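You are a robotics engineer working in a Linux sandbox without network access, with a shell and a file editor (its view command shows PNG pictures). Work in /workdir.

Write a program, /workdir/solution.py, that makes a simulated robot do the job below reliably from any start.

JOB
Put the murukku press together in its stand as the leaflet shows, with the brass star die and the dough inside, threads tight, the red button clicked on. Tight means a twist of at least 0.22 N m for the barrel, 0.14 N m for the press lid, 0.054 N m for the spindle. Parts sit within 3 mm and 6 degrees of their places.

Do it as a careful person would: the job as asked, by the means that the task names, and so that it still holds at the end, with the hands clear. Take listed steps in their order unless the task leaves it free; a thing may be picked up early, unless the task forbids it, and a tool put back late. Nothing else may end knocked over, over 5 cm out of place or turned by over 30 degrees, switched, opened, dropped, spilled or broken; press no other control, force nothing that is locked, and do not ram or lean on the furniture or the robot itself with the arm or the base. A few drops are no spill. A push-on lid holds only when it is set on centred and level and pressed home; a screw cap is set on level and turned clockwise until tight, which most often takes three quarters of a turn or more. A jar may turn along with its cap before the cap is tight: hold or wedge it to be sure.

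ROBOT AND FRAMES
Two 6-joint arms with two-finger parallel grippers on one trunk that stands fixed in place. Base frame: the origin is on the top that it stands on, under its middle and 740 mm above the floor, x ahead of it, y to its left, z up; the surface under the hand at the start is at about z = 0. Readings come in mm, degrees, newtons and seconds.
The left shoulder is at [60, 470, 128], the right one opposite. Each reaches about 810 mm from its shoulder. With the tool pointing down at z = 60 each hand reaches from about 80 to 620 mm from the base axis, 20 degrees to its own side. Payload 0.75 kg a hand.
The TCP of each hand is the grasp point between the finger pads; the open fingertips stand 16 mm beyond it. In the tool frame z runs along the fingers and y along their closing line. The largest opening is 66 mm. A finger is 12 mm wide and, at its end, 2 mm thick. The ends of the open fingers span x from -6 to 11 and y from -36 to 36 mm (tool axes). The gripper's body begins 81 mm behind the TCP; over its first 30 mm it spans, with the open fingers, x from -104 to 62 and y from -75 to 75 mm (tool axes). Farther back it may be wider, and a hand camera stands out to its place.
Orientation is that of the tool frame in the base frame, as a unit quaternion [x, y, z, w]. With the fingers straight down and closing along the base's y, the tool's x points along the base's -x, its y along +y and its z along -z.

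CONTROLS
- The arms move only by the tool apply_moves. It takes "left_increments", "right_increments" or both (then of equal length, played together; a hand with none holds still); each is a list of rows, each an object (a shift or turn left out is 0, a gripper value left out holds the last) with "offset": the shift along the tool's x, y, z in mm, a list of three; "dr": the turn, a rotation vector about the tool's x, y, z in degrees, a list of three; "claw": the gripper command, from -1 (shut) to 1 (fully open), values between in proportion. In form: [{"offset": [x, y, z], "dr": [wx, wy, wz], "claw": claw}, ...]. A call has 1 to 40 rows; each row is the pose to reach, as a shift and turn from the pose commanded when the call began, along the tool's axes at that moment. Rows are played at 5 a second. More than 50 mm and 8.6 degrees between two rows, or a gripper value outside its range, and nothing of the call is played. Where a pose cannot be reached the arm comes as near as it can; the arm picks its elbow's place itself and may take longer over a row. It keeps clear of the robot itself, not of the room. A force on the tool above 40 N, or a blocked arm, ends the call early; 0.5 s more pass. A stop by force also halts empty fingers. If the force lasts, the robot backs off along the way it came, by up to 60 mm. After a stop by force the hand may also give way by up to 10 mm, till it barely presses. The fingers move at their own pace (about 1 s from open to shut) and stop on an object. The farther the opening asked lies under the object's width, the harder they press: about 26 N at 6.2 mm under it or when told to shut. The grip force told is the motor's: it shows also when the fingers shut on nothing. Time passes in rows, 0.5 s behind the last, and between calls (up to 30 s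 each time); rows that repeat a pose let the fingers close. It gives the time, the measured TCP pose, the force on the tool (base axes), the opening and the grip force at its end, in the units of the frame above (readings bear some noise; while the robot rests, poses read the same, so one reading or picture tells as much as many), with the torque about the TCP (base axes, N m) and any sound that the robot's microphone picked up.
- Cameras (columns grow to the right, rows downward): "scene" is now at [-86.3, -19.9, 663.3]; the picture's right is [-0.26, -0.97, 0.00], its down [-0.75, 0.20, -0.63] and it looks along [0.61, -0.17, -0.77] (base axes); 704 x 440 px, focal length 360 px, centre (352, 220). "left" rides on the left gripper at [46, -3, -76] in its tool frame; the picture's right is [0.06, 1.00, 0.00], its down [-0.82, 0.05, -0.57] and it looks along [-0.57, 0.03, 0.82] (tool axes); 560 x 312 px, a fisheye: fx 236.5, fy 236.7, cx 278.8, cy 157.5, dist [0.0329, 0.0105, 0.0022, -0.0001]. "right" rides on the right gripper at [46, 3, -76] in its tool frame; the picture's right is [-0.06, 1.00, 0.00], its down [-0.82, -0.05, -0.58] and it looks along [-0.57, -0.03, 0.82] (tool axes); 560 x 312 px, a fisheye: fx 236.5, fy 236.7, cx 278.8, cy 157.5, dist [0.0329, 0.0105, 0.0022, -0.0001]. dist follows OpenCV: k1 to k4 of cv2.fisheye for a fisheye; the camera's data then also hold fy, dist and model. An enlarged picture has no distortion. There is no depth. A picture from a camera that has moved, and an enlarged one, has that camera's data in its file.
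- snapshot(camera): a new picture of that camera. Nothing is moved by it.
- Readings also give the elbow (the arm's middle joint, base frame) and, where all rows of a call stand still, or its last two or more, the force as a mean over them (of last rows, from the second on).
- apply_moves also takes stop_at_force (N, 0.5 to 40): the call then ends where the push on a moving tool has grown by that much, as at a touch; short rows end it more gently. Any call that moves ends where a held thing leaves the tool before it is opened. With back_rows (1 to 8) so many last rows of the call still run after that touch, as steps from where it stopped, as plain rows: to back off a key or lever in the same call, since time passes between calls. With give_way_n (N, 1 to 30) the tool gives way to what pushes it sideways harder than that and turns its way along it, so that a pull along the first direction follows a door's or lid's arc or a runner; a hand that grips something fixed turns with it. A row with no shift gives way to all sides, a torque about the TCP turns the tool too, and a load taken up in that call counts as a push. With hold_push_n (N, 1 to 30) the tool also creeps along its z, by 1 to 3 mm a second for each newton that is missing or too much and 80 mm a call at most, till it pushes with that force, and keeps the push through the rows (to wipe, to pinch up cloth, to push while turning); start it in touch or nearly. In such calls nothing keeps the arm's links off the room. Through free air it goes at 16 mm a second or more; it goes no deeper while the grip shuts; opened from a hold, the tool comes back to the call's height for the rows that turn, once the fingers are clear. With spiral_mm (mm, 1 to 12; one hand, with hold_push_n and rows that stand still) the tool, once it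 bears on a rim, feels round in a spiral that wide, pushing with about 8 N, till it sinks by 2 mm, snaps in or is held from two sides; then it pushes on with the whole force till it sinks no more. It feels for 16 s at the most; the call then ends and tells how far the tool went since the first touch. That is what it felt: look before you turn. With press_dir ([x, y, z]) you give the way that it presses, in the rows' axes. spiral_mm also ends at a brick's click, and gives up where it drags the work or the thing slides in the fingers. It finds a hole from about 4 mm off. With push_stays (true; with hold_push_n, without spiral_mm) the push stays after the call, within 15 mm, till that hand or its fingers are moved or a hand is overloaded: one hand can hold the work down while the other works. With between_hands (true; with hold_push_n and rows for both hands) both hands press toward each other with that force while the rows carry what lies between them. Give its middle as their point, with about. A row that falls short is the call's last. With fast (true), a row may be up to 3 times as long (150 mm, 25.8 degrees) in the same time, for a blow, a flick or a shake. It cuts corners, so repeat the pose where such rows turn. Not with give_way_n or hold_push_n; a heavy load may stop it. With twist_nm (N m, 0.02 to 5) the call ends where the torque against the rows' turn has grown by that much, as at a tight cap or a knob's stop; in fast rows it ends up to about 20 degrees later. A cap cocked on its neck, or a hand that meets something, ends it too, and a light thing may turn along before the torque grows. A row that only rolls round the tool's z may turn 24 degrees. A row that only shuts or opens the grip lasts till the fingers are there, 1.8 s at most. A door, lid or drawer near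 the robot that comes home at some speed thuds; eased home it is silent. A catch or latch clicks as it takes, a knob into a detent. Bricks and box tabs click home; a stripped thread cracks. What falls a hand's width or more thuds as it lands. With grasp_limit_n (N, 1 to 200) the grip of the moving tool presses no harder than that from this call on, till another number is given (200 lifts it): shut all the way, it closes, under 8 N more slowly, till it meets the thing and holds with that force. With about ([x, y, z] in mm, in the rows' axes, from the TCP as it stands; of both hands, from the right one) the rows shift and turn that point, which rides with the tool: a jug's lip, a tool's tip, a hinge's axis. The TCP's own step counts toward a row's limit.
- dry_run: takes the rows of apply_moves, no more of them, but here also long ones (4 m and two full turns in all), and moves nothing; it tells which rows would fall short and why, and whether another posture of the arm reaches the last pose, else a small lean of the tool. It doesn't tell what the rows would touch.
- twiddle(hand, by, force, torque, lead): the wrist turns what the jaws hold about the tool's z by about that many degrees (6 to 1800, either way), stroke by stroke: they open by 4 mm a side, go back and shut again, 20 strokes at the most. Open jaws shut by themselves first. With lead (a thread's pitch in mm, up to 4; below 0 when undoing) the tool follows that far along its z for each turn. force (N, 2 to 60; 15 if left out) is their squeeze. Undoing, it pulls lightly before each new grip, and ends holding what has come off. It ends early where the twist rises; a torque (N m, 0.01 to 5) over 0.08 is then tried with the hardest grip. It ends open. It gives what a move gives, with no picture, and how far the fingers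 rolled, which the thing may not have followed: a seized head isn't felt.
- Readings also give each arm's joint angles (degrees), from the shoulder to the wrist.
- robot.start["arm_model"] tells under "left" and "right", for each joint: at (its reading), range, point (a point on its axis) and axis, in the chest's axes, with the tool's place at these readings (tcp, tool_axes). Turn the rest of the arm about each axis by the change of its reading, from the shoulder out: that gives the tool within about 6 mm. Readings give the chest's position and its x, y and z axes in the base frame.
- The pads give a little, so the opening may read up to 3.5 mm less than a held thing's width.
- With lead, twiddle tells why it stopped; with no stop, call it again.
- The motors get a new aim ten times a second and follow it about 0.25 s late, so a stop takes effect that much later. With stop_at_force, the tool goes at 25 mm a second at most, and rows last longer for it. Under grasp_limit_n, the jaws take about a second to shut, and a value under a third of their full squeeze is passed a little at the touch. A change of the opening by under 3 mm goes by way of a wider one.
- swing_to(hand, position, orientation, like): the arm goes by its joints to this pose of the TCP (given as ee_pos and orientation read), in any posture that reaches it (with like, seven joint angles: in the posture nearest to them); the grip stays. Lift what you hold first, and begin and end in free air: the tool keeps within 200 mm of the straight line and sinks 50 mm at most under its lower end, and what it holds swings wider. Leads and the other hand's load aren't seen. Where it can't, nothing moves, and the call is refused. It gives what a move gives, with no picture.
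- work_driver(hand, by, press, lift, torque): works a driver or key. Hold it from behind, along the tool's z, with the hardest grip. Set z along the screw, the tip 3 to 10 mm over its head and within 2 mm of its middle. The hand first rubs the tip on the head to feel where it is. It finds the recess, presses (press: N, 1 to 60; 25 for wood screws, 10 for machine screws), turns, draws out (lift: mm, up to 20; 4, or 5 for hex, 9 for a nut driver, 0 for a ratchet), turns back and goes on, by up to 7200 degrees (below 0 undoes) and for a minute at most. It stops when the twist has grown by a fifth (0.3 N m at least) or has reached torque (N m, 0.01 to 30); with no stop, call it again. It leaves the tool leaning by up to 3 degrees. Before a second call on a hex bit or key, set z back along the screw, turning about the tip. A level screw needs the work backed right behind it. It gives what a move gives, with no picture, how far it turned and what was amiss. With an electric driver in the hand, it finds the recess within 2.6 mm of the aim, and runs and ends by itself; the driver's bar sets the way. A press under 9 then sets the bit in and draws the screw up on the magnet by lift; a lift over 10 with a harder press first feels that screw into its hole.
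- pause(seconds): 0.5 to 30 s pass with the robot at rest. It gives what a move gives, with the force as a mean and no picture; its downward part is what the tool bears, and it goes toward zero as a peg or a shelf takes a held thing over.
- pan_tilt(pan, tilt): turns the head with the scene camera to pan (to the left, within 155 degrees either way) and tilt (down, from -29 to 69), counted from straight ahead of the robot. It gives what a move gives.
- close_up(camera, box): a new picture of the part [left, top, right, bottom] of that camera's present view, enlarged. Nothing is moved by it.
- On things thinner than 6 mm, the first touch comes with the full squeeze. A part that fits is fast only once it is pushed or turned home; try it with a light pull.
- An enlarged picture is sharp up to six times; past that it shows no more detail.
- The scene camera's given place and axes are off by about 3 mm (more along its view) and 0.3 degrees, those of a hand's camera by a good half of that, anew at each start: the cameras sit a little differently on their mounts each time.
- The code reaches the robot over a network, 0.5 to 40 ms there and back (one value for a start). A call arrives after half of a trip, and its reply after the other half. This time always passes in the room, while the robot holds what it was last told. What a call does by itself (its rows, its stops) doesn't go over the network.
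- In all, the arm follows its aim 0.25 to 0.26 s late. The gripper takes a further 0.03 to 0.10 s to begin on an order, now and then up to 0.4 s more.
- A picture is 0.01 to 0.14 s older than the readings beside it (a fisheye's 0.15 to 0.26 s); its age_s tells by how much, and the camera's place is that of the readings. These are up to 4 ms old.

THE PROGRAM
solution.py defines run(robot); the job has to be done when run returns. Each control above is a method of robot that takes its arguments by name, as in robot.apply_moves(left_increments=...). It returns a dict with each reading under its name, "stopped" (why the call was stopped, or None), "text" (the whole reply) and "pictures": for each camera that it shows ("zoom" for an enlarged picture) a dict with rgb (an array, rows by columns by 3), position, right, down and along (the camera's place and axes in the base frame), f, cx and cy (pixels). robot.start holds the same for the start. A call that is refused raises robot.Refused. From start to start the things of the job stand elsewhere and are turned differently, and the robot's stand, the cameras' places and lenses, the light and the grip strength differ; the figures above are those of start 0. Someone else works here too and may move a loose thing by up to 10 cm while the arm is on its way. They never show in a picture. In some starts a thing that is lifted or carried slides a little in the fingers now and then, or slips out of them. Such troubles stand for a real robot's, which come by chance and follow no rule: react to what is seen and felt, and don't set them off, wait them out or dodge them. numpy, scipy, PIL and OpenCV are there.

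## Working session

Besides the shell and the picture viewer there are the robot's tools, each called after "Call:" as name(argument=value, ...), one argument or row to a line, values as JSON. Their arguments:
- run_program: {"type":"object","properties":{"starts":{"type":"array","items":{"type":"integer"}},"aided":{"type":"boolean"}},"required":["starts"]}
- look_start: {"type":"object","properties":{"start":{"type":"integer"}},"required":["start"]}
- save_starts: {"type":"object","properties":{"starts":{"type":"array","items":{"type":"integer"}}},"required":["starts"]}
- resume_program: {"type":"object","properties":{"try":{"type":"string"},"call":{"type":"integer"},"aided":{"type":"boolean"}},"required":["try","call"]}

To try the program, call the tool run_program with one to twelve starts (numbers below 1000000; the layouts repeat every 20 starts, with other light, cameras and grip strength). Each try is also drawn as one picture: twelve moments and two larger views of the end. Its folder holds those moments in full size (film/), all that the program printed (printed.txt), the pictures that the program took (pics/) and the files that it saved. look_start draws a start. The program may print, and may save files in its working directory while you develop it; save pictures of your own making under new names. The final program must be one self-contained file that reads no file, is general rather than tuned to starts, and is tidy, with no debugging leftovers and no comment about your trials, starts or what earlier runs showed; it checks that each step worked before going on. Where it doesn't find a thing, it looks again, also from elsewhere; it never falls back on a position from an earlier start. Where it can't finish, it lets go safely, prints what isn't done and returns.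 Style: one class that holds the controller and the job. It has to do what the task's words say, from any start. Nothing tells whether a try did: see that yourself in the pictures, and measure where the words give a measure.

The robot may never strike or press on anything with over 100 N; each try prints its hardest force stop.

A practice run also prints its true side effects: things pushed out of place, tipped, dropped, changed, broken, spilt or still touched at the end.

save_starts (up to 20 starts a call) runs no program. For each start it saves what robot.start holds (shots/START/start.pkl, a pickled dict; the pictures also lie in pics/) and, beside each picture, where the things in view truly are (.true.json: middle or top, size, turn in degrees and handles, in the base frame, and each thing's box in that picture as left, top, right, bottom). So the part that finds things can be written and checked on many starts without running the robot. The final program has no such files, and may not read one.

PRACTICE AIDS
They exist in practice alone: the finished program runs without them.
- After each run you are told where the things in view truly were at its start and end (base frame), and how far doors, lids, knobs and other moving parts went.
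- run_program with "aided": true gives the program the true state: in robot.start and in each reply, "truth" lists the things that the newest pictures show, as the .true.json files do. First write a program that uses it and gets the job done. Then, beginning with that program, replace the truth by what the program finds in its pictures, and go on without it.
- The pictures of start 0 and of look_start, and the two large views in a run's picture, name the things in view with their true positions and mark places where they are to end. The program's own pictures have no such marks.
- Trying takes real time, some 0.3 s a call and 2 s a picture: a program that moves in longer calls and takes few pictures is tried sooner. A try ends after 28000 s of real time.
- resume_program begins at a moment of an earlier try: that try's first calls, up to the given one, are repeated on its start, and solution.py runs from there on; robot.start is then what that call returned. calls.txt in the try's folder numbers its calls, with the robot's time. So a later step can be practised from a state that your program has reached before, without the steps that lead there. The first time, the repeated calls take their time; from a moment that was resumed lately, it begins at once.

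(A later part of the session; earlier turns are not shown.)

```bash
cd /workdir && sed -n 520,1075p press.py
```

```text
def ramp(values, low, high):
    return np.clip((values - low) / (high - low), 0, 1)


def tint(picture, colour):
    """How much each pixel has that colour (0 to 1), judged against the pale ground."""
    if "tints" not in picture:
        logs = np.log(cv2.GaussianBlur(picture["rgb"], (0, 0), 1).astype(np.float32) + 6)
        some = logs[::6, ::6].reshape(-1, 3)
        red, green, blue = (logs - np.median(some[some[:, 1] > np.median(some[:, 1])], axis=0)).transpose(2, 0, 1)
        warm, rich = red - green, green - blue
        yellow = ramp(rich - warm, 0.08, 0.2) * ramp(warm, -0.2, -0.12)
        glare = ramp(picture["rgb"][..., 0].astype(np.float32), 235, 250)
        grey = ramp(np.abs(warm) + np.abs(rich), 0.3, 0.2)
        picture["tints"] = {
            "brass": yellow * np.maximum(0.3 + 0.7 * ramp(rich, 0.4, 0.6), glare),
            "pale": yellow * ramp(rich, 0.65, 0.45),
            "wood": ramp(warm, 0.15, 0.24) * ramp(rich, 0.08, 0.16) * ramp(rich - warm, 0.3, 0.15),
            "red": ramp(warm - rich, 0.25, 0.45),
            "black": grey * ramp(green, -0.55, -0.75),
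            "steel": grey * ramp(cv2.morphologyEx(green, cv2.MORPH_GRADIENT, np.ones((9, 9))), 0.15, 0.35)}
    return picture["tints"][colour]


def resampled(picture, lens, size):
    """A pinhole picture as another lens at the same place would give it."""
    scale = lens["f"] / picture["f"]
    offset = [lens[key] - 0.5 - scale * (picture[key] - 0.5) for key in ("cx", "cy")]
    return cv2.warpAffine(picture["rgb"], np.c_[scale * np.eye(2), offset], size, borderMode=cv2.BORDER_REPLICATE)


def attitudes(name, tilts):
    """The ways in which a part may be turned when it is tipped by one of the tilts."""
    for tilt in tilts:
        yaws = range(0, 360, 10) if name == "crank" else range(0, 360, 20) if tilt % 180 else [0]
        spins = range(0, 60, 20 if tilt % 180 else 10) if name in ("cup", "stand") else [0]
        for yaw, spin in itertools.product(yaws, spins):
            yield turn(2, yaw) @ turn(0, tilt) @ turn(2, spin)


def outline_of(picture, camera, corners):
    return cv2.convexHull(project(picture, camera, corners).astype(np.float32))[:, 0]


def sample(image, pixels):
    at = np.round(pixels).astype(int)
    return image[np.clip(at[..., 1], 0, image.shape[0] - 1), np.clip(at[..., 0], 0, image.shape[1] - 1)]


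def slide_over(picture, camera, name, pose, moves, free):
    """How well a part's edges and colour are met (about 0 to 1) when its image is moved by each of the moves.

    Only the free pixels count.
    """
    points, directions = visible_edges(picture, camera, SHAPES[name], pose, spacing=7.0)
    if len(points) < 8:
        return np.zeros(len(moves))
    pixels, normals = edge_normals(picture, camera, points, directions)
    core = carry(pose, CORES[name])
    inner = project(picture, camera, core)
    rim = outline_of(picture, camera, carry(pose, corners_of(painted(name))))
    rim = np.vstack([rim, (rim + np.roll(rim, 1, 0)) / 2]) - inner.mean(0)
    margin = 3 * picture["f"] / np.linalg.norm(core[0] - camera[:3, 3])
    halo = inner.mean(0) + rim * (1 + margin / np.linalg.norm(rim, axis=1, keepdims=True))

    def mean(values, places, otherwise):
        weight = sample(free, places + moves[:, None]) * 0.8 + 0.2
        return ((values - otherwise) * (weight > 0.5)).sum(1) / weight.sum(1) + otherwise

    colour = tint(picture, COLOURS[name])
    edges = mean(edge_support(picture, pixels + moves[:, None], normals, 3), pixels, 0.0)
    fill = mean(sample(colour, inner + moves[:, None]), inner, 0.0)
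    spill = mean(sample(colour, halo + moves[:, None]), halo, 0.0)
    return edges * fill * (1 - 0.7 * spill) / 0.6


# ---------------------------------------------------------------- the job

BOARD_TOP = 12.0
PINCH = np.array([3.0, 0.0, 12.0])      # where the finger ends hold a thing, in the tool frame
ANY, SIXTHS = range(0, 360, 10), range(0, 360, 60)
FITTINGS = {"leaflet": (233, 200, 0), "mat": (-100, -150, 0), "holder": (20, -250, 0), "pedestal": (30, 250, 0),
            "ribbon die": (30, 170, 12), "sev die": (30, 330, 12)}      # on the board, from the stand


def hold(height, width, sides=ANY, x=0.0):
    """Where a part is pinched, how wide it is there and from which headings."""
    return SimpleNamespace(site=shift(x, 0, height), width=width, sides=sides)


def step(onto, rest, hover, down, sunk, grasp, toppled, turns=ANY, steepest=50, righting=None, squeeze=200, lean=5):
    """How a part goes in. rest is where its foot comes to lie over the stand's foot; from there it is aimed at the
    height hover, lowered toward down and taken as entered below sunk. toppled lists the tilts it may be found at;
    lean is the tilt in degrees that it may seem to have in its place.
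    """
    return SimpleNamespace(**locals())


def thread(height, depth, opening, pitch, travel, stop, tight):
    """Where the fingers turn a part, and the torques read when it has run home and when it is surely tight."""
    return SimpleNamespace(**locals())


STEPS = {
    "cup": step("stand", 18, 14, 4, 7, hold(18, 54, range(30, 360, 60)), (18, 90), SIXTHS, 40),
    "star die": step("cup", 31, 17, None, None, hold(1, 47), (20,), steepest=30, lean=10),
    "barrel": step("cup", 40, 6, -1, 2.5, hold(80, 48), (90,), righting=hold(62, 48)),
    "dough": step("barrel", 34, 100, 55, 70, hold(52, 38), (90,), righting=hold(38, 38), squeeze=12, lean=15),
    "piston": step("barrel", 94, 39, 15, 25, hold(24, 16), (20, 40, 120), steepest=40, lean=10),
    "lid": step("barrel", 125, 7, -1, 2.5, hold(22.5, 22), (22,)),
    "spindle": step("lid", 147, 3, -2, 2.5, hold(65, 22), (84,), steepest=60),
    "crank": step("spindle", 203, 26, 16, 19.5, hold(7, 22, (0, 180)), (88, -88), SIXTHS, righting=hold(29, 23, x=64)),
    "button": step("spindle", 215, 14, 4, 7.5, hold(10, 18), (90,), lean=12),
}
THREADS = {"barrel": thread(75, 5, 64, 2.0, 6, 0.12, 0.48), "lid": thread(4, 8, 66, 2.0, 6, 0.10, 0.36),
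           "spindle": thread(61, -8, 36, 4.0, 16, 0.05, 0.22)}
FIRST_TURN = 44.0       # degrees by which the hand that brings the spindle starts its thread


class Trouble(Exception):
    """A step did not go as planned."""


class PressAssembler:
    """Drives the robot and does the job."""

    def __init__(self, robot):
        self.robot = robot
        self.things = {}
        self.built = ["stand"]
        self.turned = dict.fromkeys(THREADS, 0.0)
        self.dead_ends = []
        self.arms = {hand: SimpleNamespace(error=np.zeros(18), doubt=np.diag(np.r_[LASTING, PASSING] ** 2), joints=None,
                                           slack=np.zeros(6), mount=None, held=None, grip=None, width=0.0, parked=False)
                     for hand in SIDE}
        self.lenses = robot.start["pictures"]
        self.note(robot.start)
        for hand, arm in self.arms.items():
            arm.mount = inv(self.pose(hand)) @ camera_pose(self.lenses[hand])

    # ------------------------------------------------------------ moving

    def note(self, reply):
        """Take in the readings of a reply."""
        self.reply = reply
        for hand, arm in self.arms.items():
            read = shift(*reply[hand + "_ee_pos"])
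            read[:3, :3] = Rotation.from_quat(reply[hand + "_orientation"]).as_matrix()
            joints = joints_for(hand, read)
            if arm.joints is not None:
                way = np.abs(joints - arm.joints) @ LEVER
                self.forget(hand, np.exp(-way / 200), min(way / 8, 0.4))
            arm.joints, arm.opening = joints, reply[hand + "_gripper_width"]
        return reply

    def forget(self, hand, kept, fresh):
        """Let the passing part of the arm's error, the play in its gears, fade and take on new doubt."""
        arm, fade = self.arms[hand], np.repeat([1.0, kept], 9)
        arm.error = arm.error * fade
        arm.doubt = arm.doubt * np.outer(fade, fade)
        arm.doubt[9:, 9:] += np.diag(PASSING ** 2) * max(1 - kept ** 2, fresh ** 2)

    def pose(self, hand, more=0.0):
        """Where the tool truly is, as well as that is known."""
        arm = self.arms[hand]
        error = arm.error[:9] + arm.error[9:] + more
        return shift(*error[6:]) @ tool_pose(hand, arm.joints + error[:6])

    def reading(self, hand, pose):
        """What the joints read when the tool is truly at pose."""
        error = self.arms[hand].error[:9] + self.arms[hand].error[9:]
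        return joints_for(hand, shift(*-error[6:]) @ pose) - error[:6]

    def belief(self, hand):
        """The tool's pose as an unknown to be fitted; its gain leads from the fit back to the arm's error."""
        arm, link = self.arms[hand], unknown(self.pose(hand))
        effect = np.array([to_vector(inv(link.pose) @ self.pose(hand, 0.01 * step)) / 0.01 for step in np.eye(9)]).T
        effect = np.c_[effect, effect]
        link.spread = np.linalg.cholesky(effect @ arm.doubt @ effect.T + leeway(0.1, 0.02) ** 2)
        link.gain = np.linalg.solve(link.spread, effect @ arm.doubt).T
        return link

    def learn(self, hand, link):
        arm = self.arms[hand]
        arm.error = arm.error + link.gain @ surprise(link)
        arm.doubt = arm.doubt - link.gain @ (np.eye(6) - link.doubt) @ link.gain.T

    def move(self, hand, *goals, speed=40.0, opening=None, touch=False):
        """Go through the goals on straight lines, at speed mm a row; touch tells that the hand may be held up."""
        path = [self.pose(hand)]
        for goal in goals:
            mm, degrees = apart(path[-1], goal)
            count = int(np.ceil(max(mm / speed, degrees / min(7.0, max(2.0, speed / 4)), 1)))
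            path += [between(path[-1], goal, k / count) for k in range(1, count + 1)]
        if apart(path[-2], path[-1])[0] > 12:
            path.insert(-1, between(path[-2], path[-1], 0.75))
        self.play(hand, [self.reading(hand, pose) for pose in path[1:]], opening, touch)

    def play(self, hand, steps, opening=None, touch=False):
        """Go through joint readings, aiming past the joints' friction. The arm's slack is how far its aim leads."""
        arm = self.arms[hand]
        before, last, slack = arm.joints, arm.joints, np.clip(arm.slack, -STICTION - 0.25, STICTION + 0.25)
        aim = last_aim = tool_pose(hand, before + arm.slack)
        rows = []
        for joints in steps:
            moving = np.abs(joints - last) * LEVER > 0.2
            slack = np.where(moving, np.sign(joints - last) * STICTION, slack)
            last = np.where(moving, joints, last)
            goal = tool_pose(hand, joints + slack)
            mm, degrees = apart(last_aim, goal)
            count = int(np.ceil(max(mm / 49, degrees / 8.4, 1)))
            for k in range(1, count + 1):
                change = to_vector(inv(aim) @ between(last_aim, goal, k / count))
                rows.append({"offset": change[:3].tolist(), "dr": np.degrees(change[3:]).tolist()})
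            last_aim = goal
        if len(rows) > 40:
            self.play(hand, steps[:len(steps) // 2], opening, touch)
            return self.play(hand, steps[len(steps) // 2:], opening, touch)
        if opening is not None:
            rows[0]["claw"] = float(np.clip(opening / 33 - 1, -1, 1))
        stopped = self.send(hand, rows)
        if stopped:
            raise Trouble(f"the {hand} arm was {stopped}")
        lag = steps[-1] + slack - arm.joints
        arm.slack = lag if touch else np.clip(lag, -STICTION, STICTION)
        if np.abs(steps[-1] - before).max() < 5:
            arm.slack += 0.5 * np.clip(lag - arm.slack, -0.5, 0.5)

    def send(self, hand, rows, **options):
        """Play rows as they are; returns why they were stopped, if they were."""
        arm = self.arms[hand]
        stopped = self.note(self.robot.apply_moves(**{hand + "_increments": rows}, **options))["stopped"]
        arm.parked = False
        if stopped:
            arm.slack = np.zeros(6)
        return stopped

    def settle(self, hand, goal, point=PINCH, within=0.6, height=2.0, tries=6):
        """Aim at the goal over again till the readings put a point of the hand there; tells whether they do."""
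        for k in range(tries + 1):
            miss = carry(self.pose(hand), point) - carry(goal, point)
            if np.hypot(*miss[:2]) < within and abs(miss[2]) < height:
                return True
            if k < tries:
                self.move(hand, goal, speed=8)
        return False

    def bear(self, hand, force):
        """Lean straight down with that force, by aiming each joint off as its load asks; 0 eases off."""
        arm = self.arms[hand]
        frames = link_frames(hand, arm.joints)
        pinch = carry(frames[-1], PINCH)
        axes = [SIDE[hand] * frame[:3, 2] if k in (0, 3, 5) else frame[:3, 1] for k, frame in enumerate(frames)]
        torques = np.array([axis @ np.cross(pinch - frame[:3, 3], -UP) for axis, frame in zip(axes, frames)]) / 1000
        self.play(hand, [arm.joints + force * torques * GIVE] * 3, touch=True)

    def roll(self, hand, degrees, stride=24.0, **options):
        """Turn the last joint alone, clockwise; returns why it was stopped, if it was."""
        count = max(int(np.ceil(abs(degrees) / stride)), 1)
        return self.send(hand, [{"dr": [0, 0, degrees * k / count]} for k in range(1, count + 1)], **options)

    def rolled(self, hand):
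        return SIDE[hand] * self.arms[hand].joints[5]

    def jaws(self, hand, opening, **options):
        slack = self.arms[hand].slack
        self.send(hand, [{"claw": float(np.clip(opening / 33 - 1, -1, 1))}], **options)
        self.arms[hand].slack = slack

    # ------------------------------------------------------------ finding the parts

    def overview(self):
        """One sharp picture of the whole work place, pieced together from enlarged ones."""
        self.note(self.robot.pan_tilt(pan=0, tilt=57))
        wide = self.wide_picture("scene")
        height, width = wide["rgb"].shape[:2]
        whole = dict(wide, rgb=np.zeros((2 * height, 3 * width, 3), np.uint8), f=1150.0, cx=1.5 * width, cy=height)
        for row, column in np.ndindex(2, 3):
            tile = dict(f=whole["f"], cx=whole["cx"] - column * width, cy=whole["cy"] - row * height)
            corners = np.array([[0, 0], [width, height]]) - [tile["cx"], tile["cy"]]
            frame = corners * wide["f"] / tile["f"] + [wide["cx"], wide["cy"]] + [[-1], [2]]
            zoom = self.robot.close_up(camera="scene", box=[int(v) for v in frame.ravel()])["pictures"]["zoom"]
            sharp, blurred = (resampled(picture, tile, (width, height)) for picture in (zoom, wide))
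            gain = np.median((blurred[::8, ::8] + 1.0) / (sharp[::8, ::8] + 1.0), axis=(0, 1))
            whole["rgb"][row * height:(row + 1) * height, column * width:(column + 1) * width] = np.minimum(sharp * gain, 255)
        return whole

    def survey(self):
        """Find the board, with all that is fixed on it, and the loose parts from the head's camera."""
< truncated lines 290-306 >
...TINGS.items()}
        bodies.update(board=(SHAPES["board"], [board]), stand=(SHAPES["stand"], [stand]))
        screens = [(*bodies["leaflet"], 8.0)]
        marks = {name: body for name, body in bodies.items() if name != "leaflet"}
        if fit_edges([picture], [camera], marks, screens, (10, 8, 6, 4, 3, 2, 1.5, 1.5))["board"][0] < 0.5:
            raise Trouble("the board is not in sight")
        if not known:
            self.things = {name: product(chain) for name, (_, chain) in bodies.items()}
            self.things.update({"spindle": self.things["holder"], "star die": self.things["pedestal"] @ shift(0, 0, 12)})
        return camera.pose

    def find_parts(self, picture, camera, names=None):
        """Look for loose parts: where they were last seen, then all over, the plainest first.

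        One that is out of sight keeps its last known pose.
        """
        missing = list(names or (name for name in STEPS if name not in self.built))
        before = {name: self.things.pop(name) for name in missing if name in self.things}
        for name, pose in before.items():
            merit, pose = self.refined(picture, camera, name, pose, self.free_pixels(picture, camera))
            if merit > 0.4:
                self.things[name] = pose
                missing.remove(name)
        for toppled, least in ((False, 0.7), (True, 0.3)):
            found = {}
            while missing:
                for name in missing:
                    if name not in found:
                        found[name] = self.spot(picture, camera, name, (0, *STEPS[name].toppled) if toppled else (0,))
                best = max(missing, key=lambda name: found[name][0])
                if found[best][0] < least:
                    break
                self.things[best] = found[best][1]
                missing.remove(best)
                found = {name: (merit, pose) for name, (merit, pose) in found.items()
                         if pose is None or apart(pose, self.things[best])[0] > 150}
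        self.things.update({name: before[name] for name in missing if name in before})

    def search(self, name):
        """Look for a part from the head, then in its place in the press, then from each hand."""
        self.survey()
        if name not in self.things:
            self.things[name] = self.rest(name)
            self.view(self.nearer_hand(), self.things[name], STEPS[name].hover)
            self.sighted(self.nearer_hand(), name, 3)
        for hand, (y, heading) in itertools.product(SIDE, ((250, 45), (400, 0), (120, 90))):
            if name not in self.things:
                self.clear_for(hand)
                self.travel(hand, shift(300, -y * SIDE[hand], 200) @ pointing(heading * SIDE[hand], 0))
                self.look(hand)
                self.find_parts(self.seen, self.pose(hand) @ self.arms[hand].mount, [name])
        if name not in self.things:
            raise Trouble(f"the {name} is not in sight")

    def view(self, hand, pose, height):
        """Take a hand to where its camera looks steeply down on a place from well over that height."""
        outward = np.degrees(np.arctan2(*(pose[:3, 3] - shoulder(hand))[1::-1]))
        self.clear_for(hand)
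        self.travel(hand, self.leaned(hand, shift(*pose[:3, 3] + (height + 55) * UP) @ pointing(outward, -10), PINCH))

    def sighted(self, hand, name, loose):
        """Whether a look shows the part about where it is thought to be; if not, that thought is given up."""
        try:
            self.look(hand, name, loose)
        except Trouble:
            return False
        return True

    def look_round(self, hand, name, pose):
        """Look for a part near a pose at which the hand's camera has just missed it."""
        camera = self.pose(hand) @ self.arms[hand].mount
        around = pose[:3, 3] + list(itertools.product((-70, 70), (-70, 70), (0, 30)))
        self.find_parts(self.close_picture(hand, camera, around), camera, [name])
        self.dead_ends.append((name, pose))

    def ground(self, points):
        """The height of what lies fixed under each point."""
        heights = np.zeros(len(points))
        for name in ("board", "mat", "pedestal", "stand"):
            if name in self.things:
                local = carry(inv(self.things[name]), points) * [1, 1, 0]
                for solid in SHAPES[name]:
                    low, high = solid.corners[:, 2].min(), solid.corners[:, 2].max()
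                    over = inside([SimpleNamespace(**{**vars(solid), "hole": False})], local + (low + high) / 2 * UP)
                    heights[over] = self.things[name][2, 3] + (low if solid.hole else high)
        return heights if "board" in self.things else heights + BOARD_TOP

    def resting(self, picture, camera, name, attitude, pixel):
        """The pose of a part that rests in that attitude with the middle of its colour seen at the pixel."""
        middle, body = carry(attitude, CORES[name].mean(0)), carry(attitude, np.vstack([SKINS[name], CORES[name]]))
        z = middle[2] - body[:, 2].min() + BOARD_TOP
        for _ in range(3):
            foot = at_height(picture, camera, pixel, z) - middle
            z += (self.ground(body + foot) - (body + foot)[:, 2]).max()
        return shift(*at_height(picture, camera, pixel, z) - middle) @ attitude

    def free_pixels(self, picture, camera):
        """Where a picture is not taken up by things that are already known."""
        free = np.ones(picture["rgb"].shape[:2], np.uint8)
        for name, pose in self.things.items():
            for solid in SHAPES[name] if name not in ("board", "mat", "pedestal", "stand") else ():
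                corners = carry(pose, solid.corners)
                if not solid.hole and (carry(inv(camera), corners)[:, 2] > 20).all():
                    outline = np.clip(outline_of(picture, camera, corners), -1e4, 1e4).astype(np.int32)
                    cv2.fillConvexPoly(free, outline, 0)
        return cv2.erode(free, np.ones((5, 5), np.uint8))

    def spot(self, picture, camera, name, tilts):
        """How well a part is met where it fits the picture best, tipped by one of the tilts, and its pose there."""
        free, size = self.free_pixels(picture, camera), np.ptp(CORES[name], axis=0).max()
        patches = (tint(picture, COLOURS[name]) * free > 0.5).astype(np.uint8)
        _, _, boxes, centres = cv2.connectedComponentsWithStats(cv2.morphologyEx(patches, cv2.MORPH_OPEN, np.ones((3, 3))))
        found = []
        for (left, top, width, height, area), centre in zip(boxes[1:], centres[1:]):
            place = at_height(picture, camera, centre, BOARD_TOP)
            scale = picture["f"] / np.linalg.norm(place - camera[:3, 3])
            if area < 0.04 * (size * scale) ** 2 or max(width, height) > 250 * scale or not 0 < place[0] < 750:
                continue
            pace = max(3, int(size * scale / 20))
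            moves = np.mgrid[left - 2 * pace:left + width + 2 * pace:pace, top - 2 * pace:top + height + 2 * pace:pace]
            moves = moves.reshape(2, -1).T - centre
            for attitude in attitudes(name, tilts):
                pose = self.resting(picture, camera, name, attitude, centre)
                merit = slide_over(picture, camera, name, pose, moves, free)
                found.append((merit.max(), attitude, centre + moves[merit.argmax()]))
        fits = [self.refined(picture, camera, name, self.resting(picture, camera, name, attitude, pixel), free)
                for _, attitude, pixel in sorted(found, key=lambda one: -one[0])[:4]]
        return max(fits, key=lambda one: one[0], default=(0.0, None))

    def refined(self, picture, camera, name, pose, free):
        """A part's pose fitted to the picture, with its merit; poses that a close look has refuted count less."""
        middle, upright = CORES[name].mean(0), tilt_of(pose) < 3
        link = unknown(pose @ shift(*middle), (4, 4, 0.1), (0, 0, 8)) if upright else unknown(pose @ shift(*middle), 3, 8)
        bodies = {name: (SHAPES[name], [link, shift(*-middle)])}
        screens = [(SHAPES[other], [place], 1.0) for other, place in self.things.items() if other != "board"]
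        met, _ = fit_edges([picture], [camera], bodies, screens, (4, 3, 2, 2, 1.5, 1))[name]
        pose = product(bodies[name][1])
        refuted = sum(other == name and np.abs(carry(place, SKINS[name]).mean(0) - carry(pose, SKINS[name]).mean(0)).max() < 12
                      and place[:3, 2] @ pose[:3, 2] > 0.97 for other, place in self.dead_ends)
        merit = met * slide_over(picture, camera, name, pose, np.zeros((1, 2)), free)[0]
        return merit * (1 if upright else 0.85) * 0.6 ** refuted, pose

    # ------------------------------------------------------------ looking with a hand

    def wide_picture(self, camera):
        return dict(self.robot.snapshot(camera=camera)["pictures"][camera])

    def close_picture(self, camera, pose, points):
        """An enlarged picture round the points from a camera that stands at pose."""
        lens = self.lenses[camera]
        height, width = lens["rgb"].shape[:2]
        pixels = np.clip(project(lens, pose, points), 0, [width, height])
        middle = (pixels.min(0) + pixels.max(0)) / 2
        half = np.maximum((pixels.max(0) - pixels.min(0)) / 2 + 0.03 * lens["f"], 0.1 * lens["f"])
        frame = np.r_[np.maximum(middle - half, 0), np.minimum(middle + half, [width, height])]
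        return dict(self.robot.close_up(camera=camera, box=[int(v) for v in frame])["pictures"]["zoom"])

    def calibrate_mount(self, hand):
        """Find how the camera sits on the hand from the outline of its own fingers."""
        arm = self.arms[hand]
        outline = finger_outline(arm.opening)
        picture = self.close_picture(hand, arm.mount, np.array([[3, -45, 10], [3, 45, 10], [-20, 0, -20.0]]))
        edges = visible_edges(picture, arm.mount, outline, np.eye(4))
        found, _ = best_move(picture, arm.mount, [edges], np.eye(4), leeway(2.5, 0))
        mount = unknown(arm.mount, 2.0, 0.2)
        mount.pose = inv(found) @ arm.mount
        met, _ = fit_edges([picture], [mount], {"fingers": (outline, [])}, [], (2, 1.5, 1, 1, 0.6, 0.6))["fingers"]
        if met > 0.6:
            arm.mount = mount.pose
        return met > 0.6

    def look(self, hand, focus=None, loose=0.0, wide=True, slid=0.3):
        """Find the hand's true pose, that of the focus and that of the held part from the hand's camera.

        The focus may be loose mm off its known place, the held part slid mm off its known grip.
        """
        arm, tool = self.arms[hand], self.belief(hand)
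        eye = [tool, arm.mount]
        bodies = {name: (SHAPES[name], self.loose_pose(name, loose if name == focus else None))
                  for name in self.things if name != "leaflet"}
        screens = [(SHAPES["leaflet"], [self.things["leaflet"]], 8.0), (fingers(arm.opening), [tool], 1.2)]
        load = [(SHAPES[arm.held], [tool, arm.grip], 1.0 + slid)] if arm.held else []
        pictures = []
        if wide:
            pictures.append(self.wide_picture(hand))
            self.shake_down(pictures[0], eye, tool, bodies, screens + load)
            fit_edges(pictures, eye, bodies, screens + load, (4, 3, 2, 2))
        if focus:
            subject = carry(self.things[focus], self.telling_points(focus))
            if arm.held:
                subject = np.vstack([subject, carry(tool.pose @ arm.grip, self.telling_points(arm.held, True))])
            pictures.append(self.close_picture(hand, product(eye), subject))
        press = [(*body, 0.0) for name, body in bodies.items() if name in self.built]
        if arm.held:
            held = self.fit_grip(hand, pictures[-1], tool, screens + press, slid)
            load = [(*held[arm.held], 1.0)]
        if focus and loose:
            self.shake_down(pictures[-1], eye, bodies[focus][1][0], {focus: bodies[focus]}, screens + load + press)
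        elif not wide:
            self.shake_down(pictures[-1], eye, tool, bodies, screens + load)
        if arm.held:
            bodies.update(held)
        met = fit_edges(pictures, eye, bodies, screens, (2, 1.5, 1.2, 1, 0.8, 0.6, 0.6))
        self.seen, self.met = pictures[-1], met
        if focus in STEPS and focus not in self.built and met[focus][0] < 0.55:
            del self.things[focus]
            raise Trouble(f"the {focus} is not where it was")
        if arm.held and met[arm.held][0] < 0.5:
            raise Trouble(f"the {arm.held} has shifted in the fingers")
        self.learn(hand, tool)
        if focus and loose:
            self.things[focus] = product(bodies[focus][1])
        if arm.held:
            arm.grip = product(held[arm.held][1][1:])

    def fit_grip(self, hand, picture, tool, screens, slid):
        """The held part as a body to be fitted; a wider slide counts only where it meets the picture clearly better."""
        arm, best = self.arms[hand], (-1.0, None)
        for mm in (slid, 3.0, 8.0):
            pinch = unknown(shift(*PINCH), (mm, 0.4, mm), 0.5 + mm * np.array([1, 2, 1]))
            chain = [tool.pose, pinch, shift(*-PINCH) @ arm.grip]
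            eye, body = [tool.pose @ arm.mount], {arm.held: (SHAPES[arm.held], chain)}
            self.shake_down(picture, eye, pinch, body, screens)
            met, _ = fit_edges([picture], eye, body, screens, (1.5, 1, 0.6))[arm.held]
            if met > best[0] + 0.15:
                best = met, {arm.held: (SHAPES[arm.held], [tool, *chain[1:]])}
            if best[0] > 0.75:
                break
        return best[1]

    @staticmethod
    def shake_down(picture, eye, link, bodies, screens):
        """Search one unknown link, in the eye's chain or in the bodies', over all its leeway."""
        camera, poses = product(eye), {name: product(chain) for name, (_, chain) in bodies.items()}
        blinds = [(shape, product(chain), margin) for shape, chain, margin in screens]
        edges = [visible_edges(picture, camera, shape, poses[name], blinds + [
            (bodies[other][0], poses[other], -0.15) for other in bodies if other != name], spacing=7.0)
            for name, (shape, _) in bodies.items()]
        chain = eye if link is eye[0] else next(iter(bodies.values()))[1]
        frame = product(chain[:[id(one) for one in chain].index(id(link)) + 1])
        move, _ = best_move(picture, camera, edges, frame, 1.3 * link.spread)
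        link.pose = link.pose @ inv(frame) @ (inv(move) if chain is eye else move) @ frame

    def loose_pose(self, name, loose):
        """A thing's pose as a chain to be fitted; without loose it serves as a landmark."""
        pose, middle = self.things[name], SKINS[name].mean(0) * [0, 0, 1]
        if loose:
            spin = 2 * loose if name in ("cup", "crank") else 0
            return [unknown(pose @ shift(*middle), loose, (1.5 * loose, 1.5 * loose, spin)), shift(*-middle)]
        if loose == 0 or name in self.built:
            return [unknown(pose, 0.2, (0.1, 0.1, 0.5))]
```

```bash
cd /workdir && sed -n 1075,1594p press.py
```

```text
            return [unknown(pose, 0.2, (0.1, 0.1, 0.5))]
        if tilt_of(pose) > 1:
            return [unknown(pose, 1.5, 3)]
        return [unknown(pose, (1, 1, 0.1), (0, 0, 0.2 if name == "board" else 2))]

    @staticmethod
    def telling_points(name, held=False):
        """The part of a thing that a close look should take in."""
        points = SKINS[name]
        if name == "stand":
            return points[points[:, 2] > 20]
        if name == "crank":
            return points[points[:, 0] < 30]
        return points if held else points[points[:, 2] > points[:, 2].max() - 40]

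    def find_flats(self, hand):
        """Find how the spindle's hexagon is turned in the picture just taken."""
        shape, spin = SHAPES["spindle"], unknown(np.eye(4), 0.2, (0, 0, 18))
        eye, bodies = [self.pose(hand) @ self.arms[hand].mount], {"flats": (shape[3:4], [self.things["spindle"], spin])}
        screens = [(shape[4:], [self.things["spindle"]], 0.3), (fingers(self.arms[hand].opening), [self.pose(hand)], 1.2)]
        self.shake_down(self.seen, eye, spin, bodies, screens)
        self.met = fit_edges([self.seen], eye, bodies, screens, (0.6, 0.4, 0.4, 0.3))
        self.things["spindle"] = self.things["spindle"] @ turn(2, yaw_of(spin.pose))

    # ------------------------------------------------------------ planning

    def strain(self, hand, pose):
        """What a pose costs the arm; infinite where it is out of reach."""
        joints = self.reading(hand, pose)
        room = np.minimum(joints - JOINT_LOW, JOINT_HIGH - joints)
        if room.min() < 0:
            return np.inf
        return np.maximum(1 - room / [10, 10, 15, 80, 10, 50], 0).sum() + (joints[3] / 60) ** 2 + (joints[5] / 150) ** 2

    def floor(self, points):
        """The height of the board or the table under each point, erring on the high side."""
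        if "board" not in self.things:
            return np.full(len(points), BOARD_TOP)
        return BOARD_TOP * inside(SHAPES["board"], carry(inv(self.things["board"]), points) * [1, 1, 0] - UP, 6.0)

    @staticmethod
    def obstacles(things):
        return np.vstack([np.zeros((0, 3))] + [carry(pose, SKINS[name]) for name, pose in things.items()
                                               if name not in ("board", "mat")])

    def clearance(self, hand, pose, opening, points, load=None):
        """Roughly the gap in mm from the hand, with its forearm and its load, to the points and the floor."""
        forearm = link_frames(hand, joints_for(hand, pose))[3]
        parts = [(solid, pose) for solid in fingers(round(opening)) + PALM] + [(FOREARM, forearm)]
        if load:
            parts.append((WRAPS[load[0]], pose @ load[1]))
        gap = 30.0
        for k, (solid, frame) in enumerate(parts):
            corners = carry(frame, solid.corners)
            near = points[((points > corners.min(0) - 30) & (points < corners.max(0) + 30)).all(1)]
            if len(near):
                gap = min(gap, (carry(inv(frame), near) @ solid.planes[:, :3].T + solid.planes[:, 3]).max(1).min())
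            if corners[:, 2].min() < BOARD_TOP + 35:
                height = (corners[:, 2] - self.floor(corners)).min()
                gap = min(gap, 4 * height + 10 if k < 2 else height - 3)
        return gap

    def raised(self, hand, pose, z):
        """The pose lifted to at least z, and drawn in as far as the reach demands."""
        pose = shift(0, 0, max(z - pose[2, 3], 0)) @ pose
        inward = shoulder(hand) - (pose[:3, 3] - 200 * pose[:3, 2])
        inward = shift(*(5 * inward[:2] / np.linalg.norm(inward[:2])))
        for _ in range(60):
            if self.reading(hand, pose)[2] > JOINT_LOW[2]:
                break
            pose = inward @ pose
        return pose

    def leaned(self, hand, pose, point):
        """The pose leaned away from the shoulder about a point of the tool, as far as the reach demands."""
        pivot = carry(pose, point)
        outward = np.degrees(np.arctan2(*(pivot - shoulder(hand))[1::-1]))
        nudge = shift(*pivot) @ turn(2, outward) @ turn(1, -0.5) @ turn(2, -outward) @ shift(*-pivot)
        for _ in range(60):
            if self.reading(hand, pose)[2] > JOINT_LOW[2] - 4:
                break
            pose = nudge @ pose
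        return pose

    def travel(self, hand, goal, opening=None):
        """Go to the goal on the lowest arc that clears everything."""
        arm, start, points = self.arms[hand], self.pose(hand), self.obstacles(self.things)
        load = (arm.held, arm.grip) if arm.held else None
        width, best = max(arm.opening, opening or 0), (-np.inf, None)
        for z in np.arange(min(start[2, 3], goal[2, 3], 390), 400, 25):
            ends = [joints_for(hand, self.raised(hand, pose, z)) for pose in (start, goal)]
            count = 2 + int(np.abs(ends[1] - ends[0]) @ LEVER / 45)
            arc = [tool_pose(hand, joints) for joints in np.linspace(*ends, count)]
            gap = min(self.clearance(hand, pose, width, points, load) for pose in arc)
            if gap > best[0] + 1:
                best = gap, arc
            if gap >= 20:
                break
        self.move(hand, *best[1], goal, opening=opening)

    def cheapest(self, hand, name, choices, opening, sweep=0.0):
        """Of (tool pose, part pose) choices for gripping or releasing, the cheapest: its cost and its index.

        The arm has to be able to turn the part by sweep degrees to either side.
        """
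        others = self.obstacles({other: pose for other, pose in self.things.items() if other != name})
        strains = [self.strain(hand, tool) for tool, _ in choices]
        best = np.inf, None
        for k in np.argsort(strains):
            if strains[k] >= best[0]:
                break
            tool, place = choices[k]
            backed, points = tool @ shift(0, 0, -45), np.vstack([others, carry(place, SKINS[name])])
            swept = [place @ turn(2, angle) @ inv(place) @ tool for angle in (-sweep, sweep) if angle]
            cost = max(self.strain(hand, pose) for pose in (tool, backed, shift(0, 0, 25) @ tool, *swept))
            if cost < best[0]:
                gap = min(self.clearance(hand, pose, opening, points) for pose in (tool, backed))
                if gap > 1:
                    best = min(best, (cost + 3 * max(1 - gap / 12, 0), k), key=lambda one: one[0])
        return best

    def plan_carry(self, name, source, places, grasp, pitches):
        """The cheapest way for one hand to take a part from source to one of the places."""
        best, opening = SimpleNamespace(cost=np.inf), self.gape(grasp.width)
        tips = np.vstack([finger.corners[:4] for finger in fingers(round(opening))])
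        for pitch, hand in itertools.product(sorted(pitches, key=lambda pitch: abs(pitch - 10)), SIDE):
            slant = (abs(pitch - 10) / 25) ** 2
            for sides in [[side] for side in grasp.sides] if len(grasp.sides) < 3 or grasp.site[0, 3] else [grasp.sides]:
                if slant >= best.cost:
                    break
                tools = [source @ grasp.site @ pointing(side, pitch) @ shift(*-PINCH) for side in sides]
                lows = [(carry(tool, tips)[:, 2] - self.floor(carry(tool, tips))).min() for tool in tools]
                tools = [shift(0, 0, np.clip(1 - low, 0, 6)) @ tool for tool, low in zip(tools, lows)]
                taking, k = self.cheapest(hand, name, [(tool, source) for tool in tools], opening)
                if slant + taking < best.cost:
                    grip = inv(tools[k]) @ source
                    setting, k = self.cheapest(hand, name, [(place @ inv(grip), place) for place in places], opening - 8,
                                               FIRST_TURN / 2 * (name == "spindle"))
                    if slant + taking + setting < best.cost:
                        best = SimpleNamespace(cost=slant + taking + setting, hand=hand, grip=grip, place=places[k],
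                                               width=grasp.width)
        return best

    @staticmethod
    def gape(width):
        return min(width + 22, 66)

    def rest(self, name):
        """Where a part lies when it has been put in, before it is screwed down."""
        frame = self.things["stand"] @ shift(0, 0, STEPS[name].rest)
        return frame @ turn(2, yaw_of(inv(frame) @ self.things["spindle"])) if name == "crank" else frame

    def places_aside(self, name):
        """Poses for a part on a free patch of the board, as near to both arms as there is one."""
        if name == "spindle":
            return [self.things["holder"] @ shift(0, 0, 28) @ turn(2, yaw) for yaw in ANY]
        others = {other: pose for other, pose in self.things.items() if other != name}
        points = np.vstack([self.obstacles(others), carry(self.things["mat"], SKINS["mat"])])
        spots = carry(self.things["board"], np.mgrid[-160:100:20, -300:300:20, 0:1].reshape(3, -1).T)
        room = np.array([np.linalg.norm((points - spot)[:, :2], axis=1).min() for spot in spots])
        room[self.ground(spots) > BOARD_TOP + 1] = 0
        far = np.max([np.linalg.norm(spots - shoulder(hand), axis=1) for hand in SIDE], axis=0)
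        spot = spots[np.argmin(far + 8 * np.maximum(75 - room, 0))]
        centre = shift(-32 if name == "crank" else 0)
        return [shift(*spot) @ turn(2, yaw) @ centre for yaw in ANY]

    def plan_bringing(self, name):
        """The plan that takes a part to its place; where that is awkward, one that first stands it up elsewhere."""
        how, source = STEPS[name], self.things[name]
        places = [self.rest(name) @ shift(0, 0, how.hover) @ turn(2, yaw) for yaw in how.turns]
        pitches = range(0, how.steepest + 1, 10)
        plan = self.plan_carry(name, source, places, how.grasp, pitches)
        if plan.cost > 7:
            aside = self.places_aside(name)
            if name == "crank":
                costs = np.array([self.plan_carry(name, place, places, how.grasp, pitches).cost for place in aside[::2]])
                aside = [place for place, cost in zip(aside[::2], costs) if cost <= costs.min() + 1.5]
            relays = [self.plan_carry(name, source, aside, grasp, range(-60, 61, 10)) for grasp in (how.righting, how.grasp) if grasp]
            relay = min(relays, key=lambda one: one.cost)
            if relay.cost < np.inf and (plan.cost == np.inf or apart(source, relay.place)[0] > 80):
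                return relay, False
        if plan.cost == np.inf:
            raise Trouble(f"there is no way to grip the {name}")
        return plan, True

    # ------------------------------------------------------------ handling

    def park(self, hand):
        if not self.arms[hand].parked:
            self.travel(hand, shift(300, -480 * SIDE[hand], 240) @ pointing(0, 10), opening=None if self.arms[hand].held else 66)
            self.arms[hand].parked = True

    def clear_for(self, hand):
        self.park(next(other for other in SIDE if other != hand))

    def nearer_hand(self):
        return min(SIDE, key=lambda hand: np.linalg.norm(self.things["stand"][:3, 3] - shoulder(hand)))

    def take(self, name, plan):
        """Pick a part up, going by sight."""
        hand, arm, was = plan.hand, self.arms[plan.hand], self.things[name]
        site = carry(inv(plan.grip), PINCH)

        def grasp(back):
            change = self.things[name] @ inv(was)
            tool = (change if tilt_of(change) > 6 else turn(2, yaw_of(change))) @ was @ inv(plan.grip)
            return shift(*carry(self.things[name], site) - carry(tool, PINCH)) @ tool @ shift(0, 0, -back)

        between_fingers = carry(plan.grip, SKINS[name])
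        depth = PINCH[2] - between_fingers[np.abs(between_fingers[:, 0] - PINCH[0]) < 25, 2].min()
        self.clear_for(hand)
        self.travel(hand, grasp(depth + 45), opening=self.gape(plan.width))
        if not self.sighted(hand, name, 3):
            self.look_round(hand, name, was)
            raise Trouble(f"the {name} is not where it was")
        self.move(hand, grasp(depth + 14), speed=15)
        self.look(hand, name, loose=1.5 * (tilt_of(was) > 3), wide=False)
        for _ in range(5):
            self.move(hand, grasp(0), speed=8)
            self.look(hand, name, wide=False)
            if np.abs(carry(inv(self.pose(hand)) @ grasp(0), PINCH) - PINCH).max() < 1.6:
                break
        if depth < 0:
            self.bear(hand, 2)
        self.jaws(hand, 0, grasp_limit_n=STEPS[name].squeeze)
        if not -4.5 < arm.opening - plan.width < 2.5:
            raise Trouble(f"the fingers missed the {name}")
        arm.held, arm.width, arm.grip = name, arm.opening, inv(self.pose(hand)) @ self.things.pop(name)
        arm.grip = shift(0, -carry(arm.grip, site)[1], 0) @ arm.grip
        self.move(hand, self.leaned(hand, shift(0, 0, 35) @ self.pose(hand), PINCH), speed=12)

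    def bring(self, hand, place, onto):
        """Carry the held part to a little over a place, and see how it lies in the fingers."""
        tool = place @ inv(self.arms[hand].grip)
        self.travel(hand, self.raised(hand, tool, tool[2, 3] + 22))
        self.look(hand, onto, slid=2)

    def held_miss(self, hand, onto, goal):
        """How far the held part's foot is seen to lie beside and above the goal."""
        self.look(hand, onto, wide=onto is None)
        miss = (self.pose(hand) @ self.arms[hand].grip - goal)[:3, 3]
        return np.hypot(*miss[:2]), miss[2]

    def aim(self, hand, onto, goal, within=1.2, tries=3):
        """Bring the held part to the goal by sight; tells whether it got there."""
        arm = self.arms[hand]
        for _ in range(tries):
            self.move(hand, goal @ inv(arm.grip), speed=8)
            self.settle(hand, goal @ inv(arm.grip), arm.grip[:3, 3], within=0.7 * within, tries=5)
            beside, above = self.held_miss(hand, onto, goal)
            if beside < within and abs(above) < 2.5:
                return True
        return False

    def feed(self, hand, onto, place, hover, down, sunk, within=2.0):
        """Lower the held part into an opening, and try again from above while it lands on the rim."""
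        arm = self.arms[hand]
        for _ in range(16):
            self.aim(hand, onto, shift(0, 0, hover) @ place, tries=2)
            self.move(hand, shift(0, 0, down) @ place @ inv(arm.grip), speed=max(3, (hover - down) / 6), touch=True)
            if down < 5:
                self.bear(hand, 2)
            beside, above = self.held_miss(hand, onto, place)
            if above < sunk and beside < within:
                return
        raise Trouble(f"the {arm.held} does not go into the {onto}")

    def let_go(self, hand, lands=None):
        """Open the fingers and draw back; a held part is taken to land at that height."""
        arm = self.arms[hand]
        if (np.abs(arm.slack) > STICTION + 0.3).any():
            self.bear(hand, 0)
        if arm.held:
            pose = self.things[arm.held] = self.pose(hand) @ arm.grip
            pose[2, 3] = pose[2, 3] if lands is None else lands
        arm.held = None
        self.jaws(hand, min(arm.opening + 15, 66))
        self.move(hand, self.leaned(hand, self.pose(hand) @ shift(0, 0, -45), PINCH), speed=12)

    def set_aside(self, hand, place=None):
        """Stand the held part up on the board, or in its holder."""
        arm = self.arms[hand]
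        name = arm.held
        if place is None:
            places = self.places_aside(name)
            _, k = self.cheapest(hand, name, [(place @ inv(arm.grip), place) for place in places], arm.opening + 14)
            place = places[k or 0]
        if name == "spindle":
            self.bring(hand, place, "holder")
            self.feed(hand, "holder", shift(0, 0, -28) @ place, 28, 10, 18, 3.0)
        else:
            self.bring(hand, place, None)
            self.move(hand, shift(0, 0, 5) @ place @ inv(arm.grip), speed=8)
            self.look(hand)
            self.move(hand, shift(0, 0, -2) @ place @ inv(arm.grip), speed=3, touch=True)
            self.bear(hand, 2)
        self.let_go(hand, BOARD_TOP)
        self.look(hand, name, loose=3)

    # ------------------------------------------------------------ the steps

    def put_in(self, name):
        """Carry a part to its place in the press and leave it there; returns the hand that did."""
        how = STEPS[name]
        for _ in range(3):
            plan, direct = self.plan_bringing(name)
            self.take(name, plan)
            if direct:
                break
            self.set_aside(plan.hand, plan.place)
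        else:
            raise Trouble(f"the {name} does not get within reach")
        hand, place = plan.hand, shift(0, 0, -how.hover) @ plan.place @ turn(2, FIRST_TURN / 2 * (name == "spindle"))
        self.bring(hand, shift(0, 0, how.hover) @ place, how.onto)
        if name == "star die":
            self.hold_over_cup(hand, plan.place)
        else:
            self.feed(hand, how.onto, place, how.hover, how.down, how.sunk, 3.5 if name in ("dough", "piston") else 2.0)
        if name == "spindle":
            self.start_thread(hand, place)
        elif name == "crank":
            self.seat_crank(hand, place)
        elif name == "button":
            self.click_button(hand, place)
        self.let_go(hand, place[2, 3])
        return hand

    def hold_over_cup(self, hand, place):
        """Hold the die in the middle of the cup's mouth, with the fingertips just clear of the rim."""
        arm = self.arms[hand]
        tips = carry(place @ inv(arm.grip), fingers(arm.opening)[0].corners[:4])[:, 2].min()
        rim = self.things["cup"][2, 3] + 24
        if not self.aim(hand, "cup", shift(0, 0, max(rim + 2 - tips, -3)) @ place, 1.0, 8):
            raise Trouble("the die does not come to lie over the cup")

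    def twist_held(self, hand, place, degrees, force):
        """Turn the held part clockwise about the upright through its place, bearing down on it."""
        arm = self.arms[hand]
        now = self.pose(hand) @ arm.grip
        goal = shift(*place[:2, 3], now[2, 3] - 1) @ turn(2, yaw_of(now) - degrees)
        self.move(hand, goal @ inv(arm.grip), speed=3, touch=True)
        self.bear(hand, force)

    def start_thread(self, hand, place):
        """Turn the spindle in till it stands by itself, as a light pull shows."""
        for _ in range(4):
            self.twist_held(hand, place, FIRST_TURN / 4, 2)
            self.look(hand, "lid", wide=False)
        _, before = self.held_miss(hand, "lid", place)
        self.bear(hand, -3)
        _, after = self.held_miss(hand, "lid", place)
        if after - before > 3:
            raise Trouble("the spindle's thread has not caught")
        self.bear(hand, 0)

    def seat_crank(self, hand, place):
        """Work the crank down over the spindle's hexagon and push it home."""
        arm = self.arms[hand]
        for offset in (0, 0, 7, -7, 0, 14, -14, 21, -21, 28, 0, 7, -7, 0):
            goal = place @ turn(2, offset)
            self.aim(hand, "spindle", shift(0, 0, 14) @ goal, 1.0, 2)
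            self.move(hand, shift(0, 0, 6) @ goal @ inv(arm.grip), speed=3, touch=True)
            self.bear(hand, 3)
            if self.held_miss(hand, "spindle", place)[1] < 8:
                for force in (4, 6, 8):
                    self.bear(hand, force)
                if self.held_miss(hand, "spindle", place)[1] < 3:
                    return
        raise Trouble("the crank does not go onto the hexagon")

    def click_button(self, hand, place):
        """Press the button down on its pin till it clicks."""
        for force in (3, 5, 7, 9, 11, 13, 15):
            self.bear(hand, force)
            if "snap" in self.reply["text"] or "click" in self.reply["text"]:
                return
        if self.held_miss(hand, "spindle", place)[1] > 2:
            raise Trouble("the button does not click on")

    def over(self, hand, name, roll, back=0.0):
        """The tool's pose for turning a threaded part, upright as far as the reach allows."""
        how = THREADS[name]
        point = self.things[name][:3, 3] + (how.height + back) * UP
        outward = np.degrees(np.arctan2(*(point - shoulder(hand))[1::-1]))
        tool = shift(*point) @ pointing(outward, 0) @ shift(0, 0, -how.depth)
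        return self.leaned(hand, tool, how.depth * UP) @ turn(2, roll)

    def screw(self, name):
        """Screw a part down stroke by stroke till it is tight; returns the hand that did."""
        how, hand = THREADS[name], self.nearer_hand()
        arm, clear = self.arms[hand], SKINS[name][:, 2].max() - how.height - how.depth + 32
        self.things[name] = self.seat(name)
        self.clear_for(hand)
        self.travel(hand, self.over(hand, name, 0, clear), opening=how.opening)
        self.look(hand, name)
        self.move(hand, self.over(hand, name, 0, clear / 2), speed=10)
        self.look(hand, name, wide=False)
        self.move(hand, self.over(hand, name, 0), speed=8)
        for _ in range(int(1.5 * how.travel / how.pitch) + 4):
            self.roll(hand, -150 - self.rolled(hand))
            for _ in range(4):
                self.look(hand, name, wide=False)
                if self.settle(hand, self.over(hand, name, -150), how.depth * UP, 1.6, 3.0, 0):
                    break
                self.settle(hand, self.over(hand, name, -150), how.depth * UP, 0.9, 2.5, 4)
            self.jaws(hand, 0, grasp_limit_n=200)
            tight = self.stroke(hand, name)
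            self.jaws(hand, how.opening)
            if tight:
                self.turned[name] = 360 * how.travel / how.pitch
            self.things[name] = self.seat(name)
            if tight:
                break
        self.move(hand, self.over(hand, name, self.rolled(hand), clear), speed=10)
        self.roll(hand, -self.rolled(hand))
        if not tight:
            self.turned[name] = 0.0
            self.things[name] = self.seat(name)
            self.sighted(hand, name, 3)
            raise Trouble(f"the {name} does not get tight")
        return hand

    def stroke(self, hand, name):
        """Turn the gripped part on; where it has run home, add twist by small steps. Tells whether it is tight."""
        how, start, tight = THREADS[name], self.rolled(hand), False
        while not tight and self.rolled(hand) < 120:
            if not self.roll(hand, 140 - self.rolled(hand), 8.0, twist_nm=how.stop):
                break
            for _ in range(24):
                self.send(hand, [{"dr": [0, 0, 0.8]}] * 3)
                tight = self.reply[hand + "_torque"][2] > how.tight
                if tight:
                    break
        self.turned[name] += self.rolled(hand) - start
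        return tight

    def sits(self, name):
        """Whether a part, as last seen, is in its place in the press."""
        middle, pose = SKINS[name].mean(0) * [0, 0, 1], self.things[name]
        miss = carry(pose, middle) - carry(self.seat(name), middle)
        self.miss = miss, tilt_of(pose)
        return np.hypot(*miss[:2]) < 3.5 and -6 < miss[2] < 3.5 and tilt_of(pose) < STEPS[name].lean

    def seat(self, name):
        """Where a part should be by now, going by how far it has been screwed down."""
        how = THREADS.get(name)
        return self.rest(name) @ shift(0, 0, -min(how.pitch * self.turned[name] / 360, how.travel) if how else 0)

    def check(self, hand, name):
        """See that a part sits in its place, at need with a second look from farther off."""
        expected = self.seat(name) @ turn(2, yaw_of(inv(self.seat(name)) @ self.things[name]))
        for again in (False, True):
            self.things[name] = expected
            if again:
                self.move(hand, self.leaned(hand, shift(0, 0, 25) @ self.pose(hand) @ shift(-20), PINCH), speed=12)
            if self.sighted(hand, name, 2) and self.sits(name):
                self.things[name] = self.seat(name) @ turn(2, yaw_of(inv(self.seat(name)) @ self.things[name]))
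                return
        raise Trouble(f"the {name} does not sit right")

    def fit(self, name):
        """Do the leaflet's step for one part."""
        if name not in self.things:
            self.search(name)
        if not self.sits(name) and self.turned.get(name, 0) < 90:
            self.check(self.put_in(name), name)
        if name in THREADS:
            hand = self.screw(name)
            self.check(hand, name)
        if name == "spindle":
            self.find_flats(hand)
        self.built.append(name)

    def recover(self):
        """After a trouble, put down what is still held and get the hands clear."""
        for hand, arm in self.arms.items():
            if arm.held and arm.opening > arm.width - 4:
                self.move(hand, self.leaned(hand, shift(0, 0, 30) @ self.pose(hand), PINCH), speed=10)
                self.set_aside(hand)
            elif not arm.parked:
                arm.held = None
                self.let_go(hand)

    def attempt(self, action, *arguments):
        """Do something, over again after each trouble; tells whether it got done."""
        for tried in range(6):
            try:
                if tried:
                    self.recover()
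                action(*arguments)
                return True
            except (Trouble, self.robot.Refused) as trouble:
                print(trouble)
        return False

    def prepare(self):
        for hand in SIDE:
            self.park(hand)
            self.calibrate_mount(hand)
        self.survey()
        for hand in SIDE:
            self.look(hand)

    def finish(self):
        self.recover()
        for hand in SIDE:
            self.park(hand)

    def run(self):
        if self.attempt(self.prepare):
            for name in STEPS:
                if not self.attempt(self.fit, name):
                    break
        self.attempt(self.finish)
        left = [name for name in STEPS if name not in self.built]
        print("Not done: " + ", ".join(left) if left else "The press is put together.")


def run(robot):
    PressAssembler(robot).run()
```

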